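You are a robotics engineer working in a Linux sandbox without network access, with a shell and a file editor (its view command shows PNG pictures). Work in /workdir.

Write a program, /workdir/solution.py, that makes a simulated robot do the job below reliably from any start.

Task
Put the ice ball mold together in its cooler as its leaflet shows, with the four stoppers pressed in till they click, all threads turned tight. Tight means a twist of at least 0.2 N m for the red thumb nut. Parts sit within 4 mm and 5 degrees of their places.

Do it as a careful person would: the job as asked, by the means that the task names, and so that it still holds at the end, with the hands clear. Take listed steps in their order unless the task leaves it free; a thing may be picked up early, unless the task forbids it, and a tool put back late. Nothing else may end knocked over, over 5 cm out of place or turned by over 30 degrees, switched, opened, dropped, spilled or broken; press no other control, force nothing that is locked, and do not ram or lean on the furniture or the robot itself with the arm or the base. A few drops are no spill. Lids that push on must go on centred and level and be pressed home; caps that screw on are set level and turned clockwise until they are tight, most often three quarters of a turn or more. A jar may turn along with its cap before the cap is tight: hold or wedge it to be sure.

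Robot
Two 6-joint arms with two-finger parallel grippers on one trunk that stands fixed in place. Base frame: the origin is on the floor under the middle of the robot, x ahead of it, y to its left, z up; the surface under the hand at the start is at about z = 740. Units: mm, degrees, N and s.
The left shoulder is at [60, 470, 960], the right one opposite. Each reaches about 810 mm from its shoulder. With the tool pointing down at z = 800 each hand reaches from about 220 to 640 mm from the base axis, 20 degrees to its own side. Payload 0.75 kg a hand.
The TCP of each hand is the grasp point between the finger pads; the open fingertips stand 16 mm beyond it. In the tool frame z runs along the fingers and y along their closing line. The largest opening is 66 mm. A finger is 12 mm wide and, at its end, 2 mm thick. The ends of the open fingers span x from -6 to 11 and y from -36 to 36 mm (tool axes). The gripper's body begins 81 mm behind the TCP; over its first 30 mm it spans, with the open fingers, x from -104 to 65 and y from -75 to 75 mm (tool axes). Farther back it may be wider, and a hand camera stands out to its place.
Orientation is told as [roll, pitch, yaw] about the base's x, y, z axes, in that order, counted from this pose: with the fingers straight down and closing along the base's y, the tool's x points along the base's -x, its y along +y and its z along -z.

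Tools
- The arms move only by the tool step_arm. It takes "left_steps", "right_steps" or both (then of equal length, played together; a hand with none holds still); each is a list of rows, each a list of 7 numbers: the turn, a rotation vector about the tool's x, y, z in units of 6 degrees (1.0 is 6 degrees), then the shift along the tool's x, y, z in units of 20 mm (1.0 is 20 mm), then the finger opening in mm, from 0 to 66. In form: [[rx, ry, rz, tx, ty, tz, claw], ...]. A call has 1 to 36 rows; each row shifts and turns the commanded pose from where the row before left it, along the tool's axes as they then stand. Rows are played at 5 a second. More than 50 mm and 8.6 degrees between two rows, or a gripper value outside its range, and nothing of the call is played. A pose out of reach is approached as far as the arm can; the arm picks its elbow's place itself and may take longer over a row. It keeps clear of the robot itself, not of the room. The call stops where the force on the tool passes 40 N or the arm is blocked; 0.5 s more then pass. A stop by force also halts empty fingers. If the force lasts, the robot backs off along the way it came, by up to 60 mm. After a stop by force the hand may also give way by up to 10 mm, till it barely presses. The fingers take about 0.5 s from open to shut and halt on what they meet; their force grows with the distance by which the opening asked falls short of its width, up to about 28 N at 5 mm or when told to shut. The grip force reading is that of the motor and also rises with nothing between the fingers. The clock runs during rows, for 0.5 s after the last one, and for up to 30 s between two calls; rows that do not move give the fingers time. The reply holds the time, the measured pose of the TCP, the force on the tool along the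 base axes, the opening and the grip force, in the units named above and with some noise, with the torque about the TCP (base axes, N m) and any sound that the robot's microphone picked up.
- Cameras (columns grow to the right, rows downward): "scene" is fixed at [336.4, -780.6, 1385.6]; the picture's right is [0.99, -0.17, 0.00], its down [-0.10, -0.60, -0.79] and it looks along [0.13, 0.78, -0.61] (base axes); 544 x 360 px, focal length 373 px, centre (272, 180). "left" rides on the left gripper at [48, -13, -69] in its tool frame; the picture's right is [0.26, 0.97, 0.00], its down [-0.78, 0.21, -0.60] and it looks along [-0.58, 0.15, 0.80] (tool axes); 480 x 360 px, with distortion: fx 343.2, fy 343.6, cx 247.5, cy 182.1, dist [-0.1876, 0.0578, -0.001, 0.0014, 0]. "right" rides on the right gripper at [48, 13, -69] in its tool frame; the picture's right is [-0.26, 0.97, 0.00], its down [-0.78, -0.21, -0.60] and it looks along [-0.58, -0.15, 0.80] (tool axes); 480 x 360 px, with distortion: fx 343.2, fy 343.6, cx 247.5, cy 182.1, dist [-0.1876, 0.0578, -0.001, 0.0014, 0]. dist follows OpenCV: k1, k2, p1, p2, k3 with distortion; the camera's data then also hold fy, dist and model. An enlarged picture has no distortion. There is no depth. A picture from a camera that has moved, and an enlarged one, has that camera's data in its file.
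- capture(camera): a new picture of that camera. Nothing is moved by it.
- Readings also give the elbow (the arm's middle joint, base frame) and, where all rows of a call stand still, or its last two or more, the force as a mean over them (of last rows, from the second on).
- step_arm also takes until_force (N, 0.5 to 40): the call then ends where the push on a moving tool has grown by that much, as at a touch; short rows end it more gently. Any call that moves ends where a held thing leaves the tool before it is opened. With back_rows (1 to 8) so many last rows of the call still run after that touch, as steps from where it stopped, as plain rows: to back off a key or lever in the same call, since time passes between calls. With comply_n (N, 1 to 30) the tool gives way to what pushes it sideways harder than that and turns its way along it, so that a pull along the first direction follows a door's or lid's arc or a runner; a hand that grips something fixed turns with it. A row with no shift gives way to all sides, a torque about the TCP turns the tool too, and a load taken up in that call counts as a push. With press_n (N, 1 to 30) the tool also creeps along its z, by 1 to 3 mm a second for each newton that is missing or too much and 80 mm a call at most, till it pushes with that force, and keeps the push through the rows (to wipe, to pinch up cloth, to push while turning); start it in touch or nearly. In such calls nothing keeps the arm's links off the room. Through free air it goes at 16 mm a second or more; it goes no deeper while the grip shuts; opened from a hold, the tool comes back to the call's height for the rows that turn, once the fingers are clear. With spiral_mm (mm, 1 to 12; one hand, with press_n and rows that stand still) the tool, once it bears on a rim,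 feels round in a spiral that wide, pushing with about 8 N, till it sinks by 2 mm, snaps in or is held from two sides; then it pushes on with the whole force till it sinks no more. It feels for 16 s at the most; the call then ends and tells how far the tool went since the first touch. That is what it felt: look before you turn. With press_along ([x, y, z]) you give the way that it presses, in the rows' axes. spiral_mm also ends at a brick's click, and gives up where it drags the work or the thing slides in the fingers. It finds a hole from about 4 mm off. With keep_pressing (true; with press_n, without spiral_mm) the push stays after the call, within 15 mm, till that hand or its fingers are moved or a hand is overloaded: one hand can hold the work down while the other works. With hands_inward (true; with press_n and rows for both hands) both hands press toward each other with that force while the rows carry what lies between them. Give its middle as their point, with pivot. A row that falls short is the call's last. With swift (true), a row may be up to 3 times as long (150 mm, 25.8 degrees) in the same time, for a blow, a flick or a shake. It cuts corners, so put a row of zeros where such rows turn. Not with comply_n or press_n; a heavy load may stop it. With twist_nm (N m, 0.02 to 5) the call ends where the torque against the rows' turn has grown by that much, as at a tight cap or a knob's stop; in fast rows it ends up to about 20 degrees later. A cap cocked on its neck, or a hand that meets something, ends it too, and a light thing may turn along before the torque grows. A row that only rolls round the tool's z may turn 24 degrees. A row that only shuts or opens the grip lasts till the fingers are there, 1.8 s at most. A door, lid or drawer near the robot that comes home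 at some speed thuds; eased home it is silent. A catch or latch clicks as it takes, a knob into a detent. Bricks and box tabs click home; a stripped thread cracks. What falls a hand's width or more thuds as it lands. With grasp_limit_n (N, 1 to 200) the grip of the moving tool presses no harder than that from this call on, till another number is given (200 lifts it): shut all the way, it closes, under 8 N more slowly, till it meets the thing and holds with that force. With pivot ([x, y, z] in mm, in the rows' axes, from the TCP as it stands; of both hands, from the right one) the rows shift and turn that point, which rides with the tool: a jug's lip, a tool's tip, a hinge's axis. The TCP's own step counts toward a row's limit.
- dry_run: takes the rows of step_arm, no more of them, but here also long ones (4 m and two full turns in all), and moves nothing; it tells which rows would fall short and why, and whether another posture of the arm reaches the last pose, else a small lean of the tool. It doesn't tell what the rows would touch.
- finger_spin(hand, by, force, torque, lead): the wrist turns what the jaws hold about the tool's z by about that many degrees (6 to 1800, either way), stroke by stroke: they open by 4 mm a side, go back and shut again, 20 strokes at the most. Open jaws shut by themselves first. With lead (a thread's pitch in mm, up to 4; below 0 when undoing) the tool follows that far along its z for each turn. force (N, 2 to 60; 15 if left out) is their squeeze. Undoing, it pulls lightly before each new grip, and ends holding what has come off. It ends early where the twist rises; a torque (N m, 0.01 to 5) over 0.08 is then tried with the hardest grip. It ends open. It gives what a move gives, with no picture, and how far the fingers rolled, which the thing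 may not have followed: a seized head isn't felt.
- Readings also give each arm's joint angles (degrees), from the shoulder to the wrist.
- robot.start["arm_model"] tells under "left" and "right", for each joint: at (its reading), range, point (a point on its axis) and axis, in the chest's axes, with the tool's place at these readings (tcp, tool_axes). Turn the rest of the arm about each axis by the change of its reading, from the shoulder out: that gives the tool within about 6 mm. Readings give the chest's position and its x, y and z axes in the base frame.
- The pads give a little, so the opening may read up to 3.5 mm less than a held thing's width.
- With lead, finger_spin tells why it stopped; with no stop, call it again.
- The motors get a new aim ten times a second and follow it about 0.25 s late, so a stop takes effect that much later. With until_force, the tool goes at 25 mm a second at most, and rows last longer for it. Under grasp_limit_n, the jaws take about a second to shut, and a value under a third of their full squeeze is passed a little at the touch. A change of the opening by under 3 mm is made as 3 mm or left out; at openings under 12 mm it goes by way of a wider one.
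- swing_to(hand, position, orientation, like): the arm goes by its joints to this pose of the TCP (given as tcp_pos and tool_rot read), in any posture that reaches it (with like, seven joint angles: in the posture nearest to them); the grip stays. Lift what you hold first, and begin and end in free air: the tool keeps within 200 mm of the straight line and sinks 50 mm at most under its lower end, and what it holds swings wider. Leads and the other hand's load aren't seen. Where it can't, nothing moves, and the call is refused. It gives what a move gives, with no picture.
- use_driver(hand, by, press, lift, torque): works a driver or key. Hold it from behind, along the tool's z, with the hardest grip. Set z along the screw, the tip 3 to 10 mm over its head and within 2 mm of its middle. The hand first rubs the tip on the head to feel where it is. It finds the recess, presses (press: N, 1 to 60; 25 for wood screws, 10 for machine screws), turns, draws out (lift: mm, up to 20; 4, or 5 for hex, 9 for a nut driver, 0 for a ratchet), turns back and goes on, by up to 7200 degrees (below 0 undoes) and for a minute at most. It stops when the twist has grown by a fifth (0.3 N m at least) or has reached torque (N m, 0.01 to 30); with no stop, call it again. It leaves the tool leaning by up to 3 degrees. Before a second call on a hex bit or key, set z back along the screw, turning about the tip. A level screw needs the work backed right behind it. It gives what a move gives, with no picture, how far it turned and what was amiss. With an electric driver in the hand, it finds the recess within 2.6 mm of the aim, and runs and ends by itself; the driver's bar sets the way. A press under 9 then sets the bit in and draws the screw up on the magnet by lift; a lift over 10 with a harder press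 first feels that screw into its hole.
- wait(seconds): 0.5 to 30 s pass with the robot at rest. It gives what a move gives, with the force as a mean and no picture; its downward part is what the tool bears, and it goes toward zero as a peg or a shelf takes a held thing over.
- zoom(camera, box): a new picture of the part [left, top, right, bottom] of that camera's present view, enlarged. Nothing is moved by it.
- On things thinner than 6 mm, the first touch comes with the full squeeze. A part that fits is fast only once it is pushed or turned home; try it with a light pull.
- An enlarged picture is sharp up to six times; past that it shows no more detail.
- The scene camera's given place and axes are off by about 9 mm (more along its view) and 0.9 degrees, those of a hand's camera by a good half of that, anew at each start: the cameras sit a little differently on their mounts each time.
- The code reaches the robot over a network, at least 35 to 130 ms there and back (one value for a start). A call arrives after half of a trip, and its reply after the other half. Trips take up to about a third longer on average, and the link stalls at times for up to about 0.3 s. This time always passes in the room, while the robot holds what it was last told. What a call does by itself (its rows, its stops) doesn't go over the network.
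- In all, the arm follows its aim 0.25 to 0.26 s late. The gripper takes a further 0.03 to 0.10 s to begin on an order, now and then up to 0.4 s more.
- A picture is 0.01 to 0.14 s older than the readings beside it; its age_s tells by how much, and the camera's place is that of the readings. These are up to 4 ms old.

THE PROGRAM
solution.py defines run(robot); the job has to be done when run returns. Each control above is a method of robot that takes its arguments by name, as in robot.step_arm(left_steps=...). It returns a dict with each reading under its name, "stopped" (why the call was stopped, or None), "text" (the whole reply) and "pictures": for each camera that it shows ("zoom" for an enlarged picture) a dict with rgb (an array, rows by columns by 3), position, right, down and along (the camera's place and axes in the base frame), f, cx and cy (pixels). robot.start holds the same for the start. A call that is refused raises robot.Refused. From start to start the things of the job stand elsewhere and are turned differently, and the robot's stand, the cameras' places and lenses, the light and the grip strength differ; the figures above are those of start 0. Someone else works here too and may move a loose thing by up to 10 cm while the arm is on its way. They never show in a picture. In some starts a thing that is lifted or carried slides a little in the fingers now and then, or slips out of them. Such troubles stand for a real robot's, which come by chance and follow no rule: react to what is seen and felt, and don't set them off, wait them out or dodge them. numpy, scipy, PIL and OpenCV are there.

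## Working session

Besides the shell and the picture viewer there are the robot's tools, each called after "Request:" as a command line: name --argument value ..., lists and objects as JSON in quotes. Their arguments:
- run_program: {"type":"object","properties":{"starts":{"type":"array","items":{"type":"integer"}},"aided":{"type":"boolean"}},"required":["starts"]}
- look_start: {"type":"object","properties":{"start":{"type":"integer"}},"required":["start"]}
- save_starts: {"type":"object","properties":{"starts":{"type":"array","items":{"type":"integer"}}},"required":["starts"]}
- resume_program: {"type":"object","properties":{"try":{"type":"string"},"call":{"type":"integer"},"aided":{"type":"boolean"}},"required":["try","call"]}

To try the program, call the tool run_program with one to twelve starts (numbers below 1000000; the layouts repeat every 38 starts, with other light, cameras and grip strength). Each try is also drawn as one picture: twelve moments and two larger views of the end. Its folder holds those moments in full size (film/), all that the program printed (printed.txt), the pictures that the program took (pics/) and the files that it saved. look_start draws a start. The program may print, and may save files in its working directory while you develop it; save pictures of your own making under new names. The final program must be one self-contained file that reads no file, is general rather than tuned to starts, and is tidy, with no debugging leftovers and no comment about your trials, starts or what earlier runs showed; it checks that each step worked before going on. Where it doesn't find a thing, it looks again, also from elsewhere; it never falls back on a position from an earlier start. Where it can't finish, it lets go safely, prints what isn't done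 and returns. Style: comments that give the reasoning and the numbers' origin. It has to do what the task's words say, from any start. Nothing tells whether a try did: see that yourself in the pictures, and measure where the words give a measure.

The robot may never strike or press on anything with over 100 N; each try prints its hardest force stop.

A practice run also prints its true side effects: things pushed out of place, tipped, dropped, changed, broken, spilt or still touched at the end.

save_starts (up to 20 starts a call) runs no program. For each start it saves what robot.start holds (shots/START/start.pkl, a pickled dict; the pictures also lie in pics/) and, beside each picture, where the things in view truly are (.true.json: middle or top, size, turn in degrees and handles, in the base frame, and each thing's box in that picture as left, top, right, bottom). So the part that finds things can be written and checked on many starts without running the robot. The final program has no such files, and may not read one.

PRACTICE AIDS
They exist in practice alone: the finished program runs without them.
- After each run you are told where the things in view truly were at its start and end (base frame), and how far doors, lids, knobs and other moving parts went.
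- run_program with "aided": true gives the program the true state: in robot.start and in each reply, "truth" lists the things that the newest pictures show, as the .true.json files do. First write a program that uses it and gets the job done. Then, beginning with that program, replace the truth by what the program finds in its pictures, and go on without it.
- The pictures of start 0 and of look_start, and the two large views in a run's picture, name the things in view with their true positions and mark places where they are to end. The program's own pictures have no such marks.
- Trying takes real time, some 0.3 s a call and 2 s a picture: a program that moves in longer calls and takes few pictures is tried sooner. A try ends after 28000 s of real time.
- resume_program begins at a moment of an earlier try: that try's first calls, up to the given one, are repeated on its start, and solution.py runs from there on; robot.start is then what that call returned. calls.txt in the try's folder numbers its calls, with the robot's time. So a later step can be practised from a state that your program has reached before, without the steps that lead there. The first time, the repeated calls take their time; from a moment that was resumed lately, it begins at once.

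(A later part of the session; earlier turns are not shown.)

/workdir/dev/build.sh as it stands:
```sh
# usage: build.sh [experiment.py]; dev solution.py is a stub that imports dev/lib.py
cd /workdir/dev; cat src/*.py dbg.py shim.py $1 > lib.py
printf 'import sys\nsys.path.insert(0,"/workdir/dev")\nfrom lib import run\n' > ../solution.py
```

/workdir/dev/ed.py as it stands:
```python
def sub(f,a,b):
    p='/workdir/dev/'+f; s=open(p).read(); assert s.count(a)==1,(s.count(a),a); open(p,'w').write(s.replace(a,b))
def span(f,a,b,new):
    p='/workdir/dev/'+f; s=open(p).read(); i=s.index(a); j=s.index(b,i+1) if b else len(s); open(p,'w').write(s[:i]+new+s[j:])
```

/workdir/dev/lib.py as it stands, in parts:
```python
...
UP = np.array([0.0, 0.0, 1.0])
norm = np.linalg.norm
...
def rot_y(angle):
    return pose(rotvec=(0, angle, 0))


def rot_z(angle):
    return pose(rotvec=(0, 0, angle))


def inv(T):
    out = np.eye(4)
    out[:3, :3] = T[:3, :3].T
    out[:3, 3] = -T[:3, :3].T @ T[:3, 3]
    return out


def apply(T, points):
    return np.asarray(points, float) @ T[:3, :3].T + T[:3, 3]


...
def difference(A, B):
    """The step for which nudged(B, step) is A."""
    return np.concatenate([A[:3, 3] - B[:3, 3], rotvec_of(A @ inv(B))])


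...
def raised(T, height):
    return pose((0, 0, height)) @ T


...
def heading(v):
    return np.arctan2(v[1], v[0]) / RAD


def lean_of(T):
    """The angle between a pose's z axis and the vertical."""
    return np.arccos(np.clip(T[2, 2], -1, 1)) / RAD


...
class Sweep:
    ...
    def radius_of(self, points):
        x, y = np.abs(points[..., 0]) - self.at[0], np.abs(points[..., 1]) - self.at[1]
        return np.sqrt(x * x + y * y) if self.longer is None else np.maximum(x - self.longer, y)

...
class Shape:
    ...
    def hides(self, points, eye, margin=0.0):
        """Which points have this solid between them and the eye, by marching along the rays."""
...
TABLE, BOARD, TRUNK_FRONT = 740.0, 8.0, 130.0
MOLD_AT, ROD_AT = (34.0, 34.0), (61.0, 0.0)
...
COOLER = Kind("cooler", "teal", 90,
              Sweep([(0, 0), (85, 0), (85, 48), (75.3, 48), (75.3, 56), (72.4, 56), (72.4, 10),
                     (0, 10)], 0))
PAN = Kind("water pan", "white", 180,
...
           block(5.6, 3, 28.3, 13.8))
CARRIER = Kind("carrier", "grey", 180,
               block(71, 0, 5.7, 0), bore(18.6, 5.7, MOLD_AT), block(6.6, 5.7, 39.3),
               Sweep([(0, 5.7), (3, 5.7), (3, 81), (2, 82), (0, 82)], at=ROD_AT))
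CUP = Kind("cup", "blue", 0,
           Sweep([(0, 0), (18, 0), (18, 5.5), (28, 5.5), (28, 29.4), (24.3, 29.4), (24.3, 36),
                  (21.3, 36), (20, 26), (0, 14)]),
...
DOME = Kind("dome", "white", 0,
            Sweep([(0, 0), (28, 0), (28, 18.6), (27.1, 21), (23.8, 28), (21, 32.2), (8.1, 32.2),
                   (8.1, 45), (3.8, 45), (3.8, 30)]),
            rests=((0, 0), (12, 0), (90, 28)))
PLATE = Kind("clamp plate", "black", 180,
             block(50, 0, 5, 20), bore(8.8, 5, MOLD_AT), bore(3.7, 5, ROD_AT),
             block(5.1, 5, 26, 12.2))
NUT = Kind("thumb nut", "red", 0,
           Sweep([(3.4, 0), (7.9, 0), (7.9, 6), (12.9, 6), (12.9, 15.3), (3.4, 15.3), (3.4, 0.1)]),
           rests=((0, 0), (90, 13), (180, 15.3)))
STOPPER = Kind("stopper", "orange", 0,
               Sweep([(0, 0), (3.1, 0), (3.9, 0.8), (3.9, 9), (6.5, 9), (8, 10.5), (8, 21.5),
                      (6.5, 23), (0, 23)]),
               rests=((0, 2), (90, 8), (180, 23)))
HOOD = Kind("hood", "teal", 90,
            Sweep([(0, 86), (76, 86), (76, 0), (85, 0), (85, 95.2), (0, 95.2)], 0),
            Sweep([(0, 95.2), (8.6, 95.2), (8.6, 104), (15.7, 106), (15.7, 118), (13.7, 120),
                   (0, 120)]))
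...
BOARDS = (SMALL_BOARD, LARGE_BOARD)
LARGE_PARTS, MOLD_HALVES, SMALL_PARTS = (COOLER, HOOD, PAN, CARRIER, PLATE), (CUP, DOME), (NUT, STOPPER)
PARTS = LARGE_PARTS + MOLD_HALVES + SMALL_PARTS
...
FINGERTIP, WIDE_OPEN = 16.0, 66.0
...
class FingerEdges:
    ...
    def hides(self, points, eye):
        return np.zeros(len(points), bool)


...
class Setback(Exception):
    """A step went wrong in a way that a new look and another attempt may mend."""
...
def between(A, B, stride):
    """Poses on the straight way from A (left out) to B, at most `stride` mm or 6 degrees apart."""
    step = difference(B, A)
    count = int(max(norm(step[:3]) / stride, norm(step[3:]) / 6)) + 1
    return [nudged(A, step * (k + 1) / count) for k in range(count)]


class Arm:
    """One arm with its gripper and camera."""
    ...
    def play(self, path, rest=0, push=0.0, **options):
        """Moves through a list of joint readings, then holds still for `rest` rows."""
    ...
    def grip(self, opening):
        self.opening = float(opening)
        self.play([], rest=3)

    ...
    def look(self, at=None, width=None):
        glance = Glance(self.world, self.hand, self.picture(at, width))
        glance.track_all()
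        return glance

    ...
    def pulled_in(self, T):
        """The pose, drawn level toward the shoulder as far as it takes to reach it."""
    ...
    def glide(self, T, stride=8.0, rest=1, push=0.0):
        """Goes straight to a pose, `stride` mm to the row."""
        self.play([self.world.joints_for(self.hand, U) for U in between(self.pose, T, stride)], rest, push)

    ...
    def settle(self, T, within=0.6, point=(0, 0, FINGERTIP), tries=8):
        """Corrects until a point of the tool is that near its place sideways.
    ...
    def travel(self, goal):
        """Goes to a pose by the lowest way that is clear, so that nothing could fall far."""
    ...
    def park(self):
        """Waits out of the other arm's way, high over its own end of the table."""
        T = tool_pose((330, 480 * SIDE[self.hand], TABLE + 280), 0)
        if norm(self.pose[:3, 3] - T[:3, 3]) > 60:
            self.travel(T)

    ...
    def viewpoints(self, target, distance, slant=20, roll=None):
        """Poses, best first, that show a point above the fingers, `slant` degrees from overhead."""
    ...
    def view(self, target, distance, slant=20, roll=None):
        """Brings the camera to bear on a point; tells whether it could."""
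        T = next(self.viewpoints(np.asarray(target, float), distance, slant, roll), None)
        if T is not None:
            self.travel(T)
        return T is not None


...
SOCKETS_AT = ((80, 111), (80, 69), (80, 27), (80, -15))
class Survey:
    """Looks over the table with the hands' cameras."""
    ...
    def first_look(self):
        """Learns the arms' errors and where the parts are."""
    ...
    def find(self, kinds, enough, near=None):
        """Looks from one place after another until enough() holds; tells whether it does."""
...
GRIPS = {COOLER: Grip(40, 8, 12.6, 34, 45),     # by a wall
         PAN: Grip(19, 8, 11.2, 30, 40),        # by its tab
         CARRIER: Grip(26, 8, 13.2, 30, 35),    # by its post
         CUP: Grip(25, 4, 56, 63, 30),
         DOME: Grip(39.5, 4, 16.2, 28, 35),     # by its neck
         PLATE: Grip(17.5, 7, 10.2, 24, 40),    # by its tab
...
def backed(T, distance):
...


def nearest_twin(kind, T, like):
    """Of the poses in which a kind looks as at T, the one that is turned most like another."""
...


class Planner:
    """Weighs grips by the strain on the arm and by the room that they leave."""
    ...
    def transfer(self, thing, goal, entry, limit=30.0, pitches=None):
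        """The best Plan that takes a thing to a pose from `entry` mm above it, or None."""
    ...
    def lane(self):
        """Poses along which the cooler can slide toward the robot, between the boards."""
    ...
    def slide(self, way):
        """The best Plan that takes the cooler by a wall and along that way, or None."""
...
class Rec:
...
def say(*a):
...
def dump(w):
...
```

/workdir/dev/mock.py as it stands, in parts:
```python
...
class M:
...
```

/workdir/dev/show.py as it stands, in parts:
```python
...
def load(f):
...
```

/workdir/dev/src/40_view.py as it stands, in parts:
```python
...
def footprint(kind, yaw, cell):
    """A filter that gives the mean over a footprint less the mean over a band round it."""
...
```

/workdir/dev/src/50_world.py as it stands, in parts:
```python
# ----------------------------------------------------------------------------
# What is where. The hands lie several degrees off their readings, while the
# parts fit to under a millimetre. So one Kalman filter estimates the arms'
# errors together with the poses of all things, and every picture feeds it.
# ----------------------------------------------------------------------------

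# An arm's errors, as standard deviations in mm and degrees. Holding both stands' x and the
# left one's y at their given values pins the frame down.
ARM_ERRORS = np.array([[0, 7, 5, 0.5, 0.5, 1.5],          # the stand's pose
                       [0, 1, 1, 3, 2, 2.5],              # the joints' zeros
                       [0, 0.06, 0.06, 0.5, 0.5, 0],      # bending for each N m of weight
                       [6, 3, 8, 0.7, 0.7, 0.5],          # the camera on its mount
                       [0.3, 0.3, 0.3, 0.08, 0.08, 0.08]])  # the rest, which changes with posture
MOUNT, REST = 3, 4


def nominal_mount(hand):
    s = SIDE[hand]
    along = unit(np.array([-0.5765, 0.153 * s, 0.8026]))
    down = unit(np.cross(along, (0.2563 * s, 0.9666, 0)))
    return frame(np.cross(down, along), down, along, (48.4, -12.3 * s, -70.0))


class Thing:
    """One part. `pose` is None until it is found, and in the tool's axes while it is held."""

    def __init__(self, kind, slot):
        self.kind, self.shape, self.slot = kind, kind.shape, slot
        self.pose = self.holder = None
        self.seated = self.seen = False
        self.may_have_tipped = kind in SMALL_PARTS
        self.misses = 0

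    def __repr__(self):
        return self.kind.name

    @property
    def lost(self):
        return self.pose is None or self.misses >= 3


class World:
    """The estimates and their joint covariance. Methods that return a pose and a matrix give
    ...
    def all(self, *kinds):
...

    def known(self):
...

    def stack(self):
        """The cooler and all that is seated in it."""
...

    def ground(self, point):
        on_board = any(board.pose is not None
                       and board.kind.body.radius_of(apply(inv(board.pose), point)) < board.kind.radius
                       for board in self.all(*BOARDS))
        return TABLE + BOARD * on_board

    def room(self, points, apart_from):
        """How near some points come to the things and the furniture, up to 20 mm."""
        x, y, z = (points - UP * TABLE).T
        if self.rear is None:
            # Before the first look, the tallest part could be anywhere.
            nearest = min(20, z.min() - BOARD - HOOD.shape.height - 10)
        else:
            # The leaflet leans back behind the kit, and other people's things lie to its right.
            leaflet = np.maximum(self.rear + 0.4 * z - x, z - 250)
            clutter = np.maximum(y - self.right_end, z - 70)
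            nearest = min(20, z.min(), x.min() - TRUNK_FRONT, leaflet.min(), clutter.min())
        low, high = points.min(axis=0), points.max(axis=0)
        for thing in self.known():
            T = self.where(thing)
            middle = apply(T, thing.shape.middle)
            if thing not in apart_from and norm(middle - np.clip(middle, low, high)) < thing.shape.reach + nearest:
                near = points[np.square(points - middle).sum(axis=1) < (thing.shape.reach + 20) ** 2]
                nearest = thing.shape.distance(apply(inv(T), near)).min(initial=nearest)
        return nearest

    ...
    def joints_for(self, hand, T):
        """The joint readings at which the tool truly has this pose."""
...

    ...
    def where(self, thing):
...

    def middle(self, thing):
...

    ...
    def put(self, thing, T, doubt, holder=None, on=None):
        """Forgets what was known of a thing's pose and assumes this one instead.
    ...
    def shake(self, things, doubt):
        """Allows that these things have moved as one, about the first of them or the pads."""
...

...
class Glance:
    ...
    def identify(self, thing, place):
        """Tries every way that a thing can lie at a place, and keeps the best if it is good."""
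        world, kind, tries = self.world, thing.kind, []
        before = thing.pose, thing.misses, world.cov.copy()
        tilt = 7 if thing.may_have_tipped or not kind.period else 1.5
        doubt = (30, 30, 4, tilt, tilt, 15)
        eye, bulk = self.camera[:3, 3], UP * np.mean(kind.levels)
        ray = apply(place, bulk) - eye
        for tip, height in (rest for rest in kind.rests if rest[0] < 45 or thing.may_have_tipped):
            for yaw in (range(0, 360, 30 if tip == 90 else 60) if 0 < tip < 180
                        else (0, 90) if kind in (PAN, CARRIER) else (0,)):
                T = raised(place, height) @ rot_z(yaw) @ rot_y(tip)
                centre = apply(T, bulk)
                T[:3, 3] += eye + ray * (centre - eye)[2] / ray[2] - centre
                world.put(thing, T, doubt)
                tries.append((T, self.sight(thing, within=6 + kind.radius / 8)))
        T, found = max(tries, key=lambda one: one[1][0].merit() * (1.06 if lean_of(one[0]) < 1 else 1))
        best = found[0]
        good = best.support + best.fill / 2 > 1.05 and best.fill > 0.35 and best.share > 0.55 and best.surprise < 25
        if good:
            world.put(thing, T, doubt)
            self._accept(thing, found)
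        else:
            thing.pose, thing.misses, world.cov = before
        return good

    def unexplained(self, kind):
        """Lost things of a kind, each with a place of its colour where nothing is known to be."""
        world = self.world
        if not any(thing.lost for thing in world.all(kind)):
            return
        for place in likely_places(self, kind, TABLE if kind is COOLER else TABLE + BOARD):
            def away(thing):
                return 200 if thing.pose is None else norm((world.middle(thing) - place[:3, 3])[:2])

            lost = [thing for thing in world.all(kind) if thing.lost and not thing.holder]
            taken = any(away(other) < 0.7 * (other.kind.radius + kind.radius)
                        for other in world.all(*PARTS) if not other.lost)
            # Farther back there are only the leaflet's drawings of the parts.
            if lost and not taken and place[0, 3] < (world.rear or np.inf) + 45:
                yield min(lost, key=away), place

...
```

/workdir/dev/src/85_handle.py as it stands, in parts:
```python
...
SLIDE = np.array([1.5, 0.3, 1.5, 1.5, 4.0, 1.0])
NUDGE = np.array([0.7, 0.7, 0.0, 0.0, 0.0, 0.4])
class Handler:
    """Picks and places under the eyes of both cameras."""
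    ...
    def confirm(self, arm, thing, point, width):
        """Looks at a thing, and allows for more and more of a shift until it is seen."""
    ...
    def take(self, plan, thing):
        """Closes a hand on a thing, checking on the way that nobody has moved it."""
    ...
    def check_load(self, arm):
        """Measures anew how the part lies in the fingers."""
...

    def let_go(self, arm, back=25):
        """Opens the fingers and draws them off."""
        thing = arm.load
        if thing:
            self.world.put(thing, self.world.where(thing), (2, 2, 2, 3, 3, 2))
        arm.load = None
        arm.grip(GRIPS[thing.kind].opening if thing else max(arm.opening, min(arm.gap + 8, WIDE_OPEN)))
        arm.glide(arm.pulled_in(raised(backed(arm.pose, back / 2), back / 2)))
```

```bash
cd /workdir/dev && export OMP_NUM_THREADS=1 OPENBLAS_NUM_THREADS=1; grep miss ../runs/017_start7/log.txt | tail -12; python show.py 17 7 47-62
```

```text
  38   84     miss water pan share 0.89 sup 0.44 fill 0.77 sur 2
  41   97     miss socket share 1.00 sup 0.15 fill 1.00 sur 2
  43   97     miss socket share 1.00 sup 0.24 fill 1.00 sur 2
  43   97     miss socket share 1.00 sup 0.22 fill 1.00 sur 3
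  44   97     miss socket share 0.53 sup 0.25 fill 1.00 sur 6
  45   97     miss socket share 1.00 sup 0.29 fill 0.94 sur 7
  45   97     miss socket share 1.00 sup 0.15 fill 1.00 sur 3
  46   97     miss socket share 1.00 sup 0.16 fill 1.00 sur 2
  46   97     miss socket share 1.00 sup 0.29 fill 0.96 sur 6
  46   97     miss socket share 0.65 sup 0.24 fill 1.00 sur 10
  48  105     miss dome share 0.56 sup 0.23 fill 1.00 sur 9
  62  131     miss dome share 0.37 sup 0.27 fill 0.95 sur 3
```

View /workdir/dev/v/a.png

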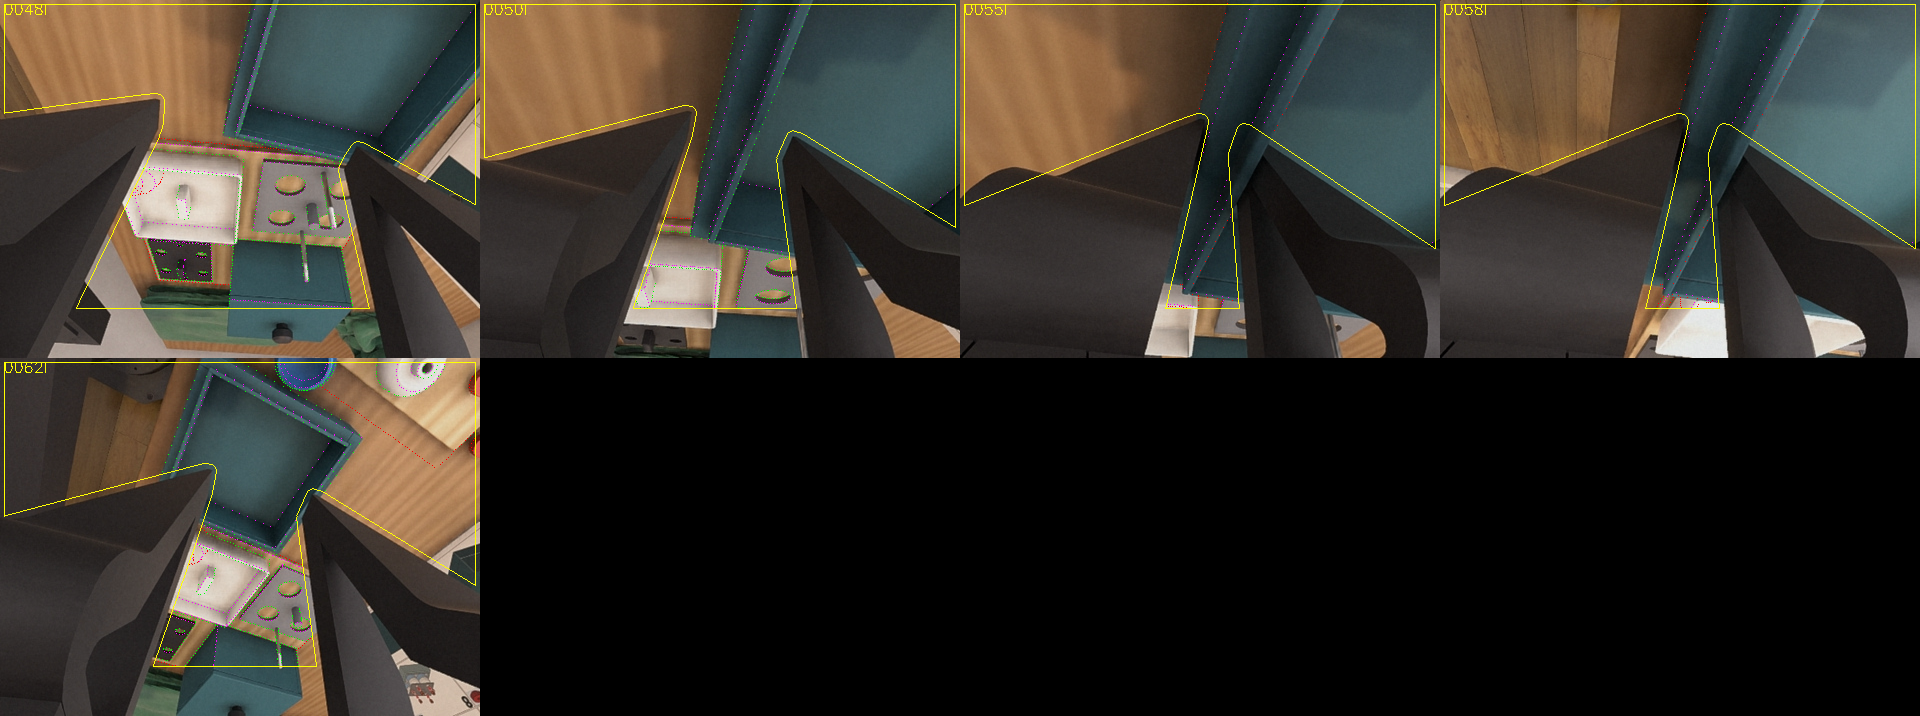

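```bash
cd /workdir/dev && export OMP_NUM_THREADS=1 OPENBLAS_NUM_THREADS=1; grep "dome" ../runs/017_start7/log.txt | head -12; sed -n 1,4p ../runs/017_start7/calls.txt | cut -c1-150; python - <<'E'
from ed import *
sub('src/50_world.py','''            taken = any(away(other) < 0.7 * (other.kind.radius + kind.radius)
                        for other in world.all(*PARTS) if not other.lost)
''','''            taken = any(away(other) < 0.7 * (other.kind.radius + kind.radius)
                        or (other.kind.period and world.covers(other, place[:3, 3]))
                        for other in world.all(*PARTS) if not other.lost)
''')
span('src/50_world.py','    def ground(self','    def room(self','''    def covers(self, thing, point):
        """Whether a point lies over a thing's footprint."""
        return thing.kind.body.radius_of(apply(inv(self.where(thing)), point)) < thing.kind.radius

    def ground(self, point):
        return TABLE + BOARD * any(self.covers(board, point) for board in self.all(*BOARDS))

''')
sub('src/50_world.py','''        ray = apply(place, bulk) - eye
''','''        ray = apply(place, bulk) - eye
        if world.rear:
            place = raised(place, world.ground(place[:3, 3]) - place[2, 3])
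''')
f='src/85_handle.py'
span(f,'    def let_go',None,'''    def lift(self, arm):
        """Raises a part straight out of its place."""
        arm.glide(arm.pulled_in(raised(arm.pose, 22)), 6, rest=2)
        self.check_load(arm)

    def watch(self, arm):
        """Posts the idle hand at its own side of the cooler, to see what the load hides."""
        point = self.world.all(COOLER)[0].pose[:3, 3] + UP * 80
        T = next(arm.viewpoints(point, 400, slant=55, roll=0), None)
        if T is None:
            arm.park()
        elif norm(difference(T, arm.pose)) > 30:
            arm.opening = WIDE_OPEN
            arm.travel(T)

    def compare(self, arm, thing, place):
        """Has both cameras look at a part and its place."""
        point = (self.world.middle(thing) + place) / 2
        width = 2.4 * thing.shape.reach + norm(self.world.middle(thing) - place) + 15
        for one in (arm.other, arm):
            one.look(point, width)
            say('    ', one.hand, 'sees', [t for t in self.world.known() if t.seen])

    def insert(self, plan, seat):
        """Lowers the held part into a seat. Where it stands up on a rim, it lifts and aims anew."""
        world, arm, thing = self.world, plan.arm, plan.arm.load

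        def target(height):
            return raised(nearest_twin(thing.kind, seat.pose(), plan.goal) @ inv(thing.pose), height)

        arm.travel(arm.pulled_in(target(seat.entry + 22)))
        self.check_load(arm)
        self.compare(arm, thing, seat.pose()[:3, 3])
        for attempt in range(5):
            arm.glide(target(seat.entry + 4))
            arm.settle(target(seat.entry + 4), 1.2, thing.pose[:3, 3])
            world.shake([thing], SLIDE * (1 if attempt else 0.3))
            self.compare(arm, thing, seat.pose()[:3, 3])
            arm.settle(target(seat.entry + 3), seat.play, thing.pose[:3, 3])
            say('   above', difference(world.where(thing), target(seat.entry + 3) @ thing.pose))
            if self._descend(arm, seat, target):
                return
            world.shake(world.stack(), NUDGE)
            arm.glide(raised(arm.pose, 4))
        raise Setback(f"the {thing} doesn't go into its place")

    def _descend(self, arm, seat, target):
        """Goes down in short steps, so that the soft arm never presses more than a few newtons."""
        first = seat.entry - 3.5
        for height in np.linspace(first, seat.stop, int(max(first - seat.stop, 0) / 12) + 2):
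            for push in (0, 3, 6):
                arm.glide(target(height), 3, push=push)
                lag = arm.pose[2, 3] - target(height)[2, 3]
                say('   down', round(height, 1), push, difference(self.world.where(arm.load), target(height) @ arm.load.pose))
                if lag < (1.8 if height > seat.stop else -1):
                    break
            if lag > 1.8:
                return False
        return True

    def let_go(self, arm, back=30):
        """Opens the fingers and draws them off."""
        thing = arm.load
        if thing:
            self.world.put(thing, self.world.where(thing), (2, 2, 2, 3, 3, 2))
        arm.load = None
        arm.grip(GRIPS[thing.kind].opening if thing else max(arm.opening, min(arm.gap + 8, WIDE_OPEN)))
        arm.glide(arm.pulled_in(raised(backed(arm.pose, back / 2), back / 2)))


''')
open('src/90_job.py','w').write('''# ----------------------------------------------------------------------------
# The job, in the leaflet's order.
# ----------------------------------------------------------------------------


class Seat:
    """A part's place, counted from the part that it sits on.

    The part first meets the others `entry` mm above the place, where it may be `play` mm off
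    to the side, and it drops freely to `stop` mm above it.
    """

    def __init__(self, kind, under, offset, entry, play, stop=0.0):
        self.kind, self.under, self.offset = kind, under, offset
        self.entry, self.play, self.stop = entry, play, stop
        self.thing = None

    def pose(self):
        """Level, and with x along the rods."""
        return self.under.taken_pose() @ pose(self.offset)

    def taken_pose(self):
        T = self.thing.pose
        if self.under:
            T = nearest_twin(self.kind, T, self.pose())
        return pose(T[:3, 3], UP * heading(T[:, 0]))


def leaflet(cooler):
    """The seats in the order of the leaflet's steps, beginning with the cooler itself."""
    base = Seat(COOLER, None, None, 0, 0)
    base.thing = cooler
    pan = Seat(PAN, base, (0, 0, 10), 46, 0.7)
    carrier = Seat(CARRIER, base, (0, 0, 40), 16, 0.7)
    cups = [Seat(CUP, carrier, (sx * MOLD_AT[0], sy * MOLD_AT[1], 0.2), 5.5, 0.5)
            for sy, sx in product((-1, 1), (1, -1))]
    domes = [Seat(DOME, cup, (0, 0, 29.4), 6.6, 0.5) for cup in cups]
    plate = Seat(PLATE, carrier, (0, 0, 62), 20, 0.5)
    nuts = [Seat(NUT, carrier, (s * ROD_AT[0], 0, 67), 15, 0.4, stop=11.5) for s in (1, -1)]
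    stoppers = [Seat(STOPPER, dome, (0, 0, 36), 9, 0.4, stop=5) for dome in domes]
    hood = Seat(HOOD, base, (0, 0, 48), 82, 0.7)
    return [base, pan, carrier, *cups, *domes, plate, *nuts, *stoppers, hood]


class Job:
    def __init__(self, robot):
        self.world = World()
        self.arms = [Arm(robot, self.world, hand) for hand in ("right", "left")]
        self.arms[0].other, self.arms[1].other = self.arms[::-1]
        self.survey = Survey(self.world, self.arms)
        self.planner = Planner(self.world, self.arms)
        self.handler = Handler(self.world, self.arms)
        self.seats = []

    def look_round(self):
        world = self.world
        self.survey.first_look()
        self.survey.find(PARTS, lambda: not any(thing.lost for thing in world.all(*PARTS)),
                         world.all(SOCKET)[2].pose[:3, 3])
        self.seats = leaflet(world.all(COOLER)[0])

    def fetch_cooler(self, seat):
        """Slides the cooler to where both hands reach into it."""
        world, cooler = self.world, seat.thing
        self.survey.find((COOLER,), lambda: not cooler.lost, cooler.pose[:3, 3])
        way = self.planner.lane()
        plan = self.planner.slide(way)
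        arm = plan.arm
        arm.other.park()
        self.handler.take(plan, cooler)
        stations = [arm.pose] + [raised(T @ inv(cooler.pose), 0.5) for T in way]
        arm.play([world.joints_for(arm.hand, T) for A, B in zip(stations, stations[1:])
                  for T in between(A, B, 7)], rest=1)
        arm.settle(stations[-1], 2.0)
        self.handler.let_go(arm, 50)
        arm.bias[:], arm.opening = 0, WIDE_OPEN
        T = nearest_twin(COOLER, cooler.pose, np.eye(4))
        world.put(cooler, pose((*T[:2, 3], TABLE), UP * heading(T[:, 0])), (3, 3, 0.3, 0.1, 0.1, 2))
        arm.view(world.middle(cooler), 350)
        self.handler.confirm(arm, cooler, None, None)

    def fill(self, seat):
        world, handler = self.world, self.handler

        def loose():
            return [thing for thing in world.all(seat.kind) if not (thing.lost or thing.seated)]

        last = [thing.pose[:3, 3] for thing in world.all(seat.kind) if thing.lost and thing.pose is not None]
        self.survey.find((seat.kind,), loose, last[0] if last else None)
        plan = thing = None
        for one in loose():
            better = self.planner.transfer(one, seat.pose(), seat.entry, plan.cost if plan else 30)
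            if better:
                plan, thing = better, one
        if not plan:
            raise Setback(f"no hand can bring a {seat.kind} to its place")
        arm = plan.arm
        say('plan', thing, arm.hand, round(plan.cost, 1), thing.pose[:3, 3], 'lean', round(180 - lean_of(thing.pose @ plan.hold)), round(180 - lean_of(plan.goal @ plan.hold)))
        handler.watch(arm.other)
        handler.take(plan, thing)
        handler.lift(arm)
        handler.insert(plan, seat)
        if seat.kind in SMALL_PARTS:
            return experiment(self, plan, seat)
        handler.let_go(arm)
        arm.grip(WIDE_OPEN)
        world.shake(world.stack(), NUDGE)
        handler.compare(arm, thing, seat.pose()[:3, 3])
        say('   rests', difference(nearest_twin(thing.kind, thing.pose, seat.pose()), seat.pose()))
        seat.thing, thing.seated = thing, True

    def recover(self):
        for arm in self.arms:
            if arm.opening < WIDE_OPEN:
                self.handler.let_go(arm)
                arm.grip(WIDE_OPEN)

    def step(self, seat):
        for _ in range(3):
            try:
                return self.fill(seat) if seat.under else self.fetch_cooler(seat)
            except Setback as trouble:
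                say("SETBACK", trouble)
                self.recover()
        raise Setback("gave up")


''')
open('x4.py','w').write('''class Stop(Exception): pass
def experiment(job,plan,seat):
    checkpoint(job,(plan,seat)); raise Stop
def checkpoint(job,extra=None):
    os.makedirs('ck',exist_ok=True); pickle.dump((job,extra),open('ck/%04d.pkl'%REC.n,'wb')); say('== checkpoint',REC.n,extra if isinstance(extra,int) else '')
def resume(robot):
    f=open('/workdir/dev/resume.txt').read().strip(); job,extra=pickle.load(open(f,'rb')); REC.n=int(f[-8:-4])
    for a in job.arms: a.robot=REC
    return job,extra
def run(robot):
    global REC
    REC=Rec(robot); k=0
    if robot.start['t']>1: job,k=resume(robot)
    else: job=Job(REC); job.look_round()
    try:
        for i in range(k,len(job.seats)): checkpoint(job,i); job.step(job.seats[i])
    except (Stop,Setback) as e: print(repr(e))
    dump(job.world)
''')
E
sh build.sh x4.py; cat > t.py <<'E'
from show import *
from mock import M
for st in (1,7,78,104):
  for yaw in (0,90):
    w=pickle.load(open('/tmp/w%d.pkl'%st,'rb')); arms=[Arm(M(1),w,h) for h in ('right','left')]; P=Planner(w,arms); c=w.all(COOLER)[0]; c.pose=pose(P.lane()[-1][:3,3],UP*yaw); out=[]; t0=time.time()
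    b=w.all(SMALL_BOARD)[0].pose@rot_z(-90); rg=np.random.default_rng(st)
    for t,y in zip(w.all(NUT),(-61,-111)): t.pose=b@pose((80,y,8))
    for t,(x,y) in zip(w.all(STOPPER),SOCKETS_AT): t.pose=b@pose((x-50,y,16))@rot_z(rg.uniform(0,360))@rot_y(90)
    for seat in leaflet(c)[1:]:
        plan=None
        for t in w.all(seat.kind):
            if not t.seated:
                p=P.transfer(t,seat.pose(),seat.entry,plan.cost if plan else 30); th=t if p or not plan else th; plan=p or plan
        out.append(seat.kind.name[:3]+' '+('%s %.1f %d/%d'%(plan.arm.hand[0],plan.cost,180.1-lean_of(th.pose@plan.hold),180.1-lean_of(plan.goal@plan.hold)) if plan else 'NONE')); th.pose=seat.pose(); th.seated=True; seat.thing=th
    print(st,yaw,'%.0fs'%(time.time()-t0),'|'.join(out))
E
python t.py
```

```text
  38   84     miss dome share 0.77 sup 0.37 fill 1.00 sur 6
  38   84     miss dome share 0.73 sup 0.46 fill 1.00 sur 3
  46   97     dome [442.85 186.13 747.9 ] 5.7 0.1
  46   97     dome [448.38 320.57 748.17] -0.3 0.1
  46   97     dome [445.6  253.3  747.97] -1.3 0.1
  46   97     dome [ 334.04 -121.    747.69] 0.2 8.1
  48  105     miss dome share 0.56 sup 0.23 fill 1.00 sur 9
  62  131     miss dome share 0.37 sup 0.27 fill 0.95 sur 3
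1 0.8 s swing_to
2 4.9 s step_arm
3 5.8 s swing_to
4 11.6 s step_arm
1 0 28s wat r 1.5 20/20|car r 0.4 15/15|cup l 0.4 0/0|cup l 0.5 5/5|cup l 0.4 0/0|cup l 1.3 10/10|dom l 0.0 0/0|dom l 0.0 0/0|dom l 0.0 0/0|dom l 0.0 0/0|cla r 2.8 20/20|thu l 1.0 0/0|thu l 1.0 0/0|sto l 8.3 25/65|sto NONE|sto l 7.6 20/70|sto l 9.3 15/75|hoo r 1.1 25/25
1 90 28s wat r 0.8 15/15|car r 0.7 15/15|cup l 0.4 0/0|cup l 0.5 5/5|cup l 0.4 0/0|cup l 1.1 15/15|dom l 0.0 0/0|dom l 0.0 0/0|dom l 0.0 0/0|dom l 0.0 0/0|cla r 1.3 15/15|thu l 1.0 0/0|thu l 1.0 5/5|sto l 7.7 20/70|sto l 8.5 20/70|sto l 9.8 20/70|sto NONE|hoo r 1.1 25/25
7 0 30s wat r 0.4 3/5|car r 0.1 5/5|cup l 0.7 9/10|cup l 0.5 0/0|cup l 0.4 0/0|cup l 1.2 5/20|dom r 0.1 2/5|dom l 0.0 0/0|dom l 0.0 0/0|dom l 0.0 0/0|cla r 0.8 5/5|thu l 1.1 10/10|thu l 1.0 0/0|sto l 7.2 35/55|sto l 8.5 45/45|sto l 7.4 45/45|sto l 8.3 25/65|hoo r 0.4 14/15
7 90 31s wat r 0.4 3/5|car r 0.1 5/5|cup l 0.4 0/0|cup l 0.6 9/10|cup l 0.4 0/0|cup l 1.5 2/25|dom l 0.0 0/0|dom r 0.1 2/5|dom l 0.0 0/0|dom l 0.0 0/0|cla r 0.5 5/5|thu l 1.0 0/0|thu l 1.3 10/10|sto l 6.8 35/55|sto l 8.3 40/50|sto l 7.2 45/45|sto l 10.3 40/50|hoo r 0.4 14/15
78 0 29s wat r 0.6 4/5|car r 1.3 25/25|cup l 0.5 5/5|cup l 0.5 5/5|cup l 0.4 0/0|cup l 1.3 10/10|dom l 0.1 5/5|dom l 0.0 0/0|dom l 0.0 2/0|dom l 0.1 4/5|cla r 0.9 9/10|thu l 1.6 20/20|thu l 2.1 25/25|sto l 9.0 25/65|sto l 13.3 35/55|sto l 9.9 5/85|sto NONE|hoo r 0.6 19/20
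78 90 26s wat r 0.4 4/5|car r 1.5 25/25|cup l 0.4 0/0|cup l 0.5 5/5|cup l 0.4 0/0|cup l 1.1 15/15|dom l 0.0 0/0|dom l 0.1 4/5|dom l 0.0 2/0|dom l 0.1 4/5|cla r 0.5 9/10|thu l 1.6 20/20|thu l 2.1 25/25|sto l 7.7 25/65|sto l 8.1 20/70|sto NONE|sto NONE|hoo r 0.6 19/20
104 0 29s wat r 0.4 0/0|car r 0.2 10/10|cup l 0.8 10/10|cup l 0.5 5/5|cup l 0.4 0/0|cup l 1.3 10/10|dom l 0.3 10/10|dom l 0.1 5/5|dom l 0.0 0/0|dom l 0.0 0/0|cla r 0.6 5/5|thu l 1.3 15/15|thu l 1.7 20/20|sto l 9.0 25/65|sto NONE|sto NONE|sto l 6.8 40/50|hoo r 0.4 15/15
104 90 28s wat r 0.4 0/0|car r 0.2 10/10|cup l 0.4 0/0|cup l 0.6 10/10|cup l 0.4 0/0|cup l 1.2 15/15|dom l 0.0 0/0|dom l 0.3 10/10|dom l 0.0 0/0|dom l 0.1 5/5|cla r 0.5 5/5|thu l 1.3 15/15|thu l 1.7 20/20|sto l 7.6 25/65|sto l 8.6 25/65|sto NONE|sto l 8.8 40/50|hoo r 0.4 15/15
```

```bash
cd /workdir/dev; wc -l src/*.py *.py; cat src/00_head.py src/10_geom.py src/35_kinds.py
```

```text
    10 src/00_head.py
    94 src/10_geom.py
    62 src/20_kin.py
   128 src/30_shape.py
   132 src/35_kinds.py
   304 src/40_view.py
   362 src/50_world.py
   266 src/60_arm.py
   127 src/70_survey.py
   134 src/80_plan.py
   139 src/85_handle.py
   127 src/90_job.py
    31 base0.py
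    14 dbg.py
    24 dims.py
    21 e1.py
    47 e2.py
    35 e3.py
    19 e4.py
    16 e5.py
    14 e6.py
    22 e7.py
    37 e8.py
    30 e9.py
     4 ed.py
    27 exp_common.py
    69 fit0.py
  1952 lib.py
   168 lib0.py
   377 lib1.py
    21 mock.py
    35 shim.py
    26 show.py
    15 t.py
     5 t2.py
    20 t3.py
     7 t4.py
     9 t5.py
    13 util.py
    25 x1.py
    11 x2.py
    14 x3.py
    18 x4.py
  5011 total
"""Puts the ice ball mold together in its cooler."""

from collections import namedtuple
from functools import cached_property, lru_cache
from itertools import product

import cv2
import numpy as np
from scipy.spatial.transform import Rotation

# ----------------------------------------------------------------------------
# Poses. All are 4x4 matrices; lengths are in mm and angles in degrees.
# ----------------------------------------------------------------------------

RAD = np.pi / 180
UP = np.array([0.0, 0.0, 1.0])
norm = np.linalg.norm


def pose(position=(0, 0, 0), rotvec=(0, 0, 0)):
    T = np.eye(4)
    T[:3, :3] = cv2.Rodrigues(np.asarray(rotvec, float) * RAD)[0]
    T[:3, 3] = position
    return T


def frame(x, y, z, origin=(0, 0, 0)):
    T = np.eye(4)
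    T[:3] = np.column_stack([x, y, z, origin])
    return T


def rot_x(angle):
    return pose(rotvec=(angle, 0, 0))


def rot_y(angle):
    return pose(rotvec=(0, angle, 0))


def rot_z(angle):
    return pose(rotvec=(0, 0, angle))


def inv(T):
    out = np.eye(4)
    out[:3, :3] = T[:3, :3].T
    out[:3, 3] = -T[:3, :3].T @ T[:3, 3]
    return out


def apply(T, points):
    return np.asarray(points, float) @ T[:3, :3].T + T[:3, 3]


def rotvec_of(T):
    return Rotation.from_matrix(T[:3, :3]).as_rotvec() / RAD


def nudged(T, step):
    """T shifted by step[:3] and turned about its own origin by step[3:], in outer axes."""
    out = pose(rotvec=step[3:]) @ T
    out[:3, 3] = T[:3, 3] + step[:3]
    return out


def difference(A, B):
    """The step for which nudged(B, step) is A."""
    return np.concatenate([A[:3, 3] - B[:3, 3], rotvec_of(A @ inv(B))])


def carried(offset):
    """The matrix that retells a small step about one point as the step of a point at offset."""
    out = np.eye(6)
    out[:3, 3:] = np.cross(np.eye(3), offset).T * RAD
    return out


def turned(T):
    """The matrix that retells a small step in T's axes in the outer axes."""
    return np.kron(np.eye(2), T[:3, :3])


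def raised(T, height):
    return pose((0, 0, height)) @ T


def unit(v):
    return v / np.maximum(norm(v, axis=-1, keepdims=True), 1e-9)


def wrap(angle, period=360.0):
    return (angle + period / 2) % period - period / 2


def heading(v):
    return np.arctan2(v[1], v[0]) / RAD


def lean_of(T):
    """The angle between a pose's z axis and the vertical."""
    return np.arccos(np.clip(T[2, 2], -1, 1)) / RAD


# ----------------------------------------------------------------------------
# The kit. Sizes were measured in the cameras' pictures. A part's origin is the
# middle of its underside, and its x axis runs along its tab or through its rods.
# ----------------------------------------------------------------------------

TABLE, BOARD, TRUNK_FRONT = 740.0, 8.0, 130.0
MOLD_AT, ROD_AT = (34.0, 34.0), (61.0, 0.0)


class Kind:
    """A sort of thing. It looks the same after a turn by `period`, which is 0 if it is round.

    `rests` are the ways it can lie, each as its tilt and its origin's height over the ground.
    """

    def __init__(self, name, colour, period, *sweeps, rests=((0, 0),)):
        self.name, self.colour, self.period, self.rests = name, colour, period, rests
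        self.shape = Shape(*sweeps)
        self.body = sweeps[0]
        radii, heights = self.body.profile.T
        self.radius = radii.max()
        self.levels = heights[radii == self.radius]

    def __repr__(self):
        return self.name


def block(radius, bottom, top, longer=None, at=(0, 0)):
    return Sweep([(0, bottom), (radius, bottom), (radius, top), (0, top)], longer, at)


def bore(radius, top, at):
    return Sweep([(radius + 1, top), (radius, top), (radius, 0), (radius + 1, 0)], None, at, True)


COOLER = Kind("cooler", "teal", 90,
              Sweep([(0, 0), (85, 0), (85, 48), (75.3, 48), (75.3, 56), (72.4, 56), (72.4, 10),
                     (0, 10)], 0))
PAN = Kind("water pan", "white", 180,
           Sweep([(0, 0), (71, 0), (71, 30), (68, 30), (68, 3), (0, 3)], 0),
           block(5.6, 3, 28.3, 13.8))
CARRIER = Kind("carrier", "grey", 180,
               block(71, 0, 5.7, 0), bore(18.6, 5.7, MOLD_AT), block(6.6, 5.7, 39.3),
               Sweep([(0, 5.7), (3, 5.7), (3, 81), (2, 82), (0, 82)], at=ROD_AT))
CUP = Kind("cup", "blue", 0,
           Sweep([(0, 0), (18, 0), (18, 5.5), (28, 5.5), (28, 29.4), (24.3, 29.4), (24.3, 36),
                  (21.3, 36), (20, 26), (0, 14)]),
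           rests=((0, 0), (20, 0), (90, 28), (180, 36)))
DOME = Kind("dome", "white", 0,
            Sweep([(0, 0), (28, 0), (28, 18.6), (27.1, 21), (23.8, 28), (21, 32.2), (8.1, 32.2),
                   (8.1, 45), (3.8, 45), (3.8, 30)]),
            rests=((0, 0), (12, 0), (90, 28)))
PLATE = Kind("clamp plate", "black", 180,
             block(50, 0, 5, 20), bore(8.8, 5, MOLD_AT), bore(3.7, 5, ROD_AT),
             block(5.1, 5, 26, 12.2))
NUT = Kind("thumb nut", "red", 0,
           Sweep([(3.4, 0), (7.9, 0), (7.9, 6), (12.9, 6), (12.9, 15.3), (3.4, 15.3), (3.4, 0.1)]),
           rests=((0, 0), (90, 13), (180, 15.3)))
STOPPER = Kind("stopper", "orange", 0,
               Sweep([(0, 0), (3.1, 0), (3.9, 0.8), (3.9, 9), (6.5, 9), (8, 10.5), (8, 21.5),
                      (6.5, 23), (0, 23)]),
               rests=((0, 2), (90, 8), (180, 23)))
HOOD = Kind("hood", "teal", 90,
            Sweep([(0, 86), (76, 86), (76, 0), (85, 0), (85, 95.2), (0, 95.2)], 0),
            Sweep([(0, 95.2), (8.6, 95.2), (8.6, 104), (15.7, 106), (15.7, 118), (13.7, 120),
                   (0, 120)]))
SMALL_BOARD = Kind("small board", "wood", 180, block(120, 0, BOARD, 15))
LARGE_BOARD = Kind("large board", "wood", 180, block(160, 0, BOARD, 20))
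SOCKET = Kind("socket", "wood", 0, Sweep([(0, 0), (9, 0), (9, 10), (4.5, 10), (4.5, 2), (0, 2)]))
BOARDS = (SMALL_BOARD, LARGE_BOARD)
LARGE_PARTS, MOLD_HALVES, SMALL_PARTS = (COOLER, HOOD, PAN, CARRIER, PLATE), (CUP, DOME), (NUT, STOPPER)
PARTS = LARGE_PARTS + MOLD_HALVES + SMALL_PARTS
KIT = {COOLER: 1, PAN: 1, CARRIER: 1, PLATE: 1, HOOD: 1, CUP: 4, DOME: 4, NUT: 2, STOPPER: 4,
       SMALL_BOARD: 1, LARGE_BOARD: 1, SOCKET: 4}


# ----------------------------------------------------------------------------
# The gripper, in tool axes. The fingers are wedges whose tips toe in a little.
# ----------------------------------------------------------------------------

FINGERTIP, WIDE_OPEN = 16.0, 66.0
PADS = np.array([3.0, 0.0, 11.0])


def finger_point(gap, side, back, across, out):
    """`back` mm behind the tip; `across` runs from 0 to 1 along x, `out` from pad to back."""
    x = (1 - across) * (-1.1 - 0.355 * back) + across * (8.8 + 0.2 * back)
    y = gap / 2 + (1 - out) * 0.1 * back + out * (2 + 0.435 * back)
    return np.array([x, side * y, FINGERTIP - back])


def box_skin(*spans):
    """Points about 12 mm apart on a box."""
    grid = np.array(list(product(*(np.linspace(a, b, int((b - a) / 12) + 2) for a, b in spans))))
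    return grid[((grid == grid.min(0)) | (grid == grid.max(0))).any(axis=1)]


@lru_cache(maxsize=None)
def finger_skin(gap, side):
    rim = [(a, o) for a in np.linspace(0, 1, 5) for o in (0, 1)] + [(0, 0.5), (1, 0.5)]
    return np.array([finger_point(gap, side, back, across, out) for across, out in rim
                     for back in (0, 3, 6, 10, 15, 20, 26, 33, 41, 50, 60, 70, 82)])


# The fingers' rail, a bracket behind it, the hand's camera and the wrist, each 5 mm oversize.
HAND_BODY = (box_skin((-33, 41), (-80, 80), (-106, -76)), box_skin((-117, -20), (-27, 27), (-150, -90)),
             box_skin((25, 70), (-35, 35), (-105, -55)), box_skin((-35, 35), (-40, 40), (-230, -106)))


class FingerEdges:
    """The edges that outline both fingertips in the hand's own camera; used like a Shape."""

    middle = UP * FINGERTIP

    def __init__(self, gap):
        ends = [((2, 0, 0), (26, 0, 0), (-1, 0, 0)), ((2, 1, 1), (26, 1, 1), (1, 1, 0)),
                ((0, 0.15, 0), (0, 0.85, 0), (0, -1, 0))]
        rows = []
        for side, (a, b, out) in product((1, -1), ends):
            a, b = finger_point(gap, side, *a), finger_point(gap, side, *b)
            rows += [np.r_[point, unit(b - a), np.multiply(out, (1, side, 1))]
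                     for point in np.linspace(a, b, int(norm(b - a)))]
        self.point, self.direction, self.outward = np.split(np.array(rows), 3, axis=1)
        self.length = np.ones(len(rows))

    def facing(self, eye):
        return np.arange(len(self.point)), self.length > 0

    def hides(self, points, eye):
        return np.zeros(len(points), bool)
```

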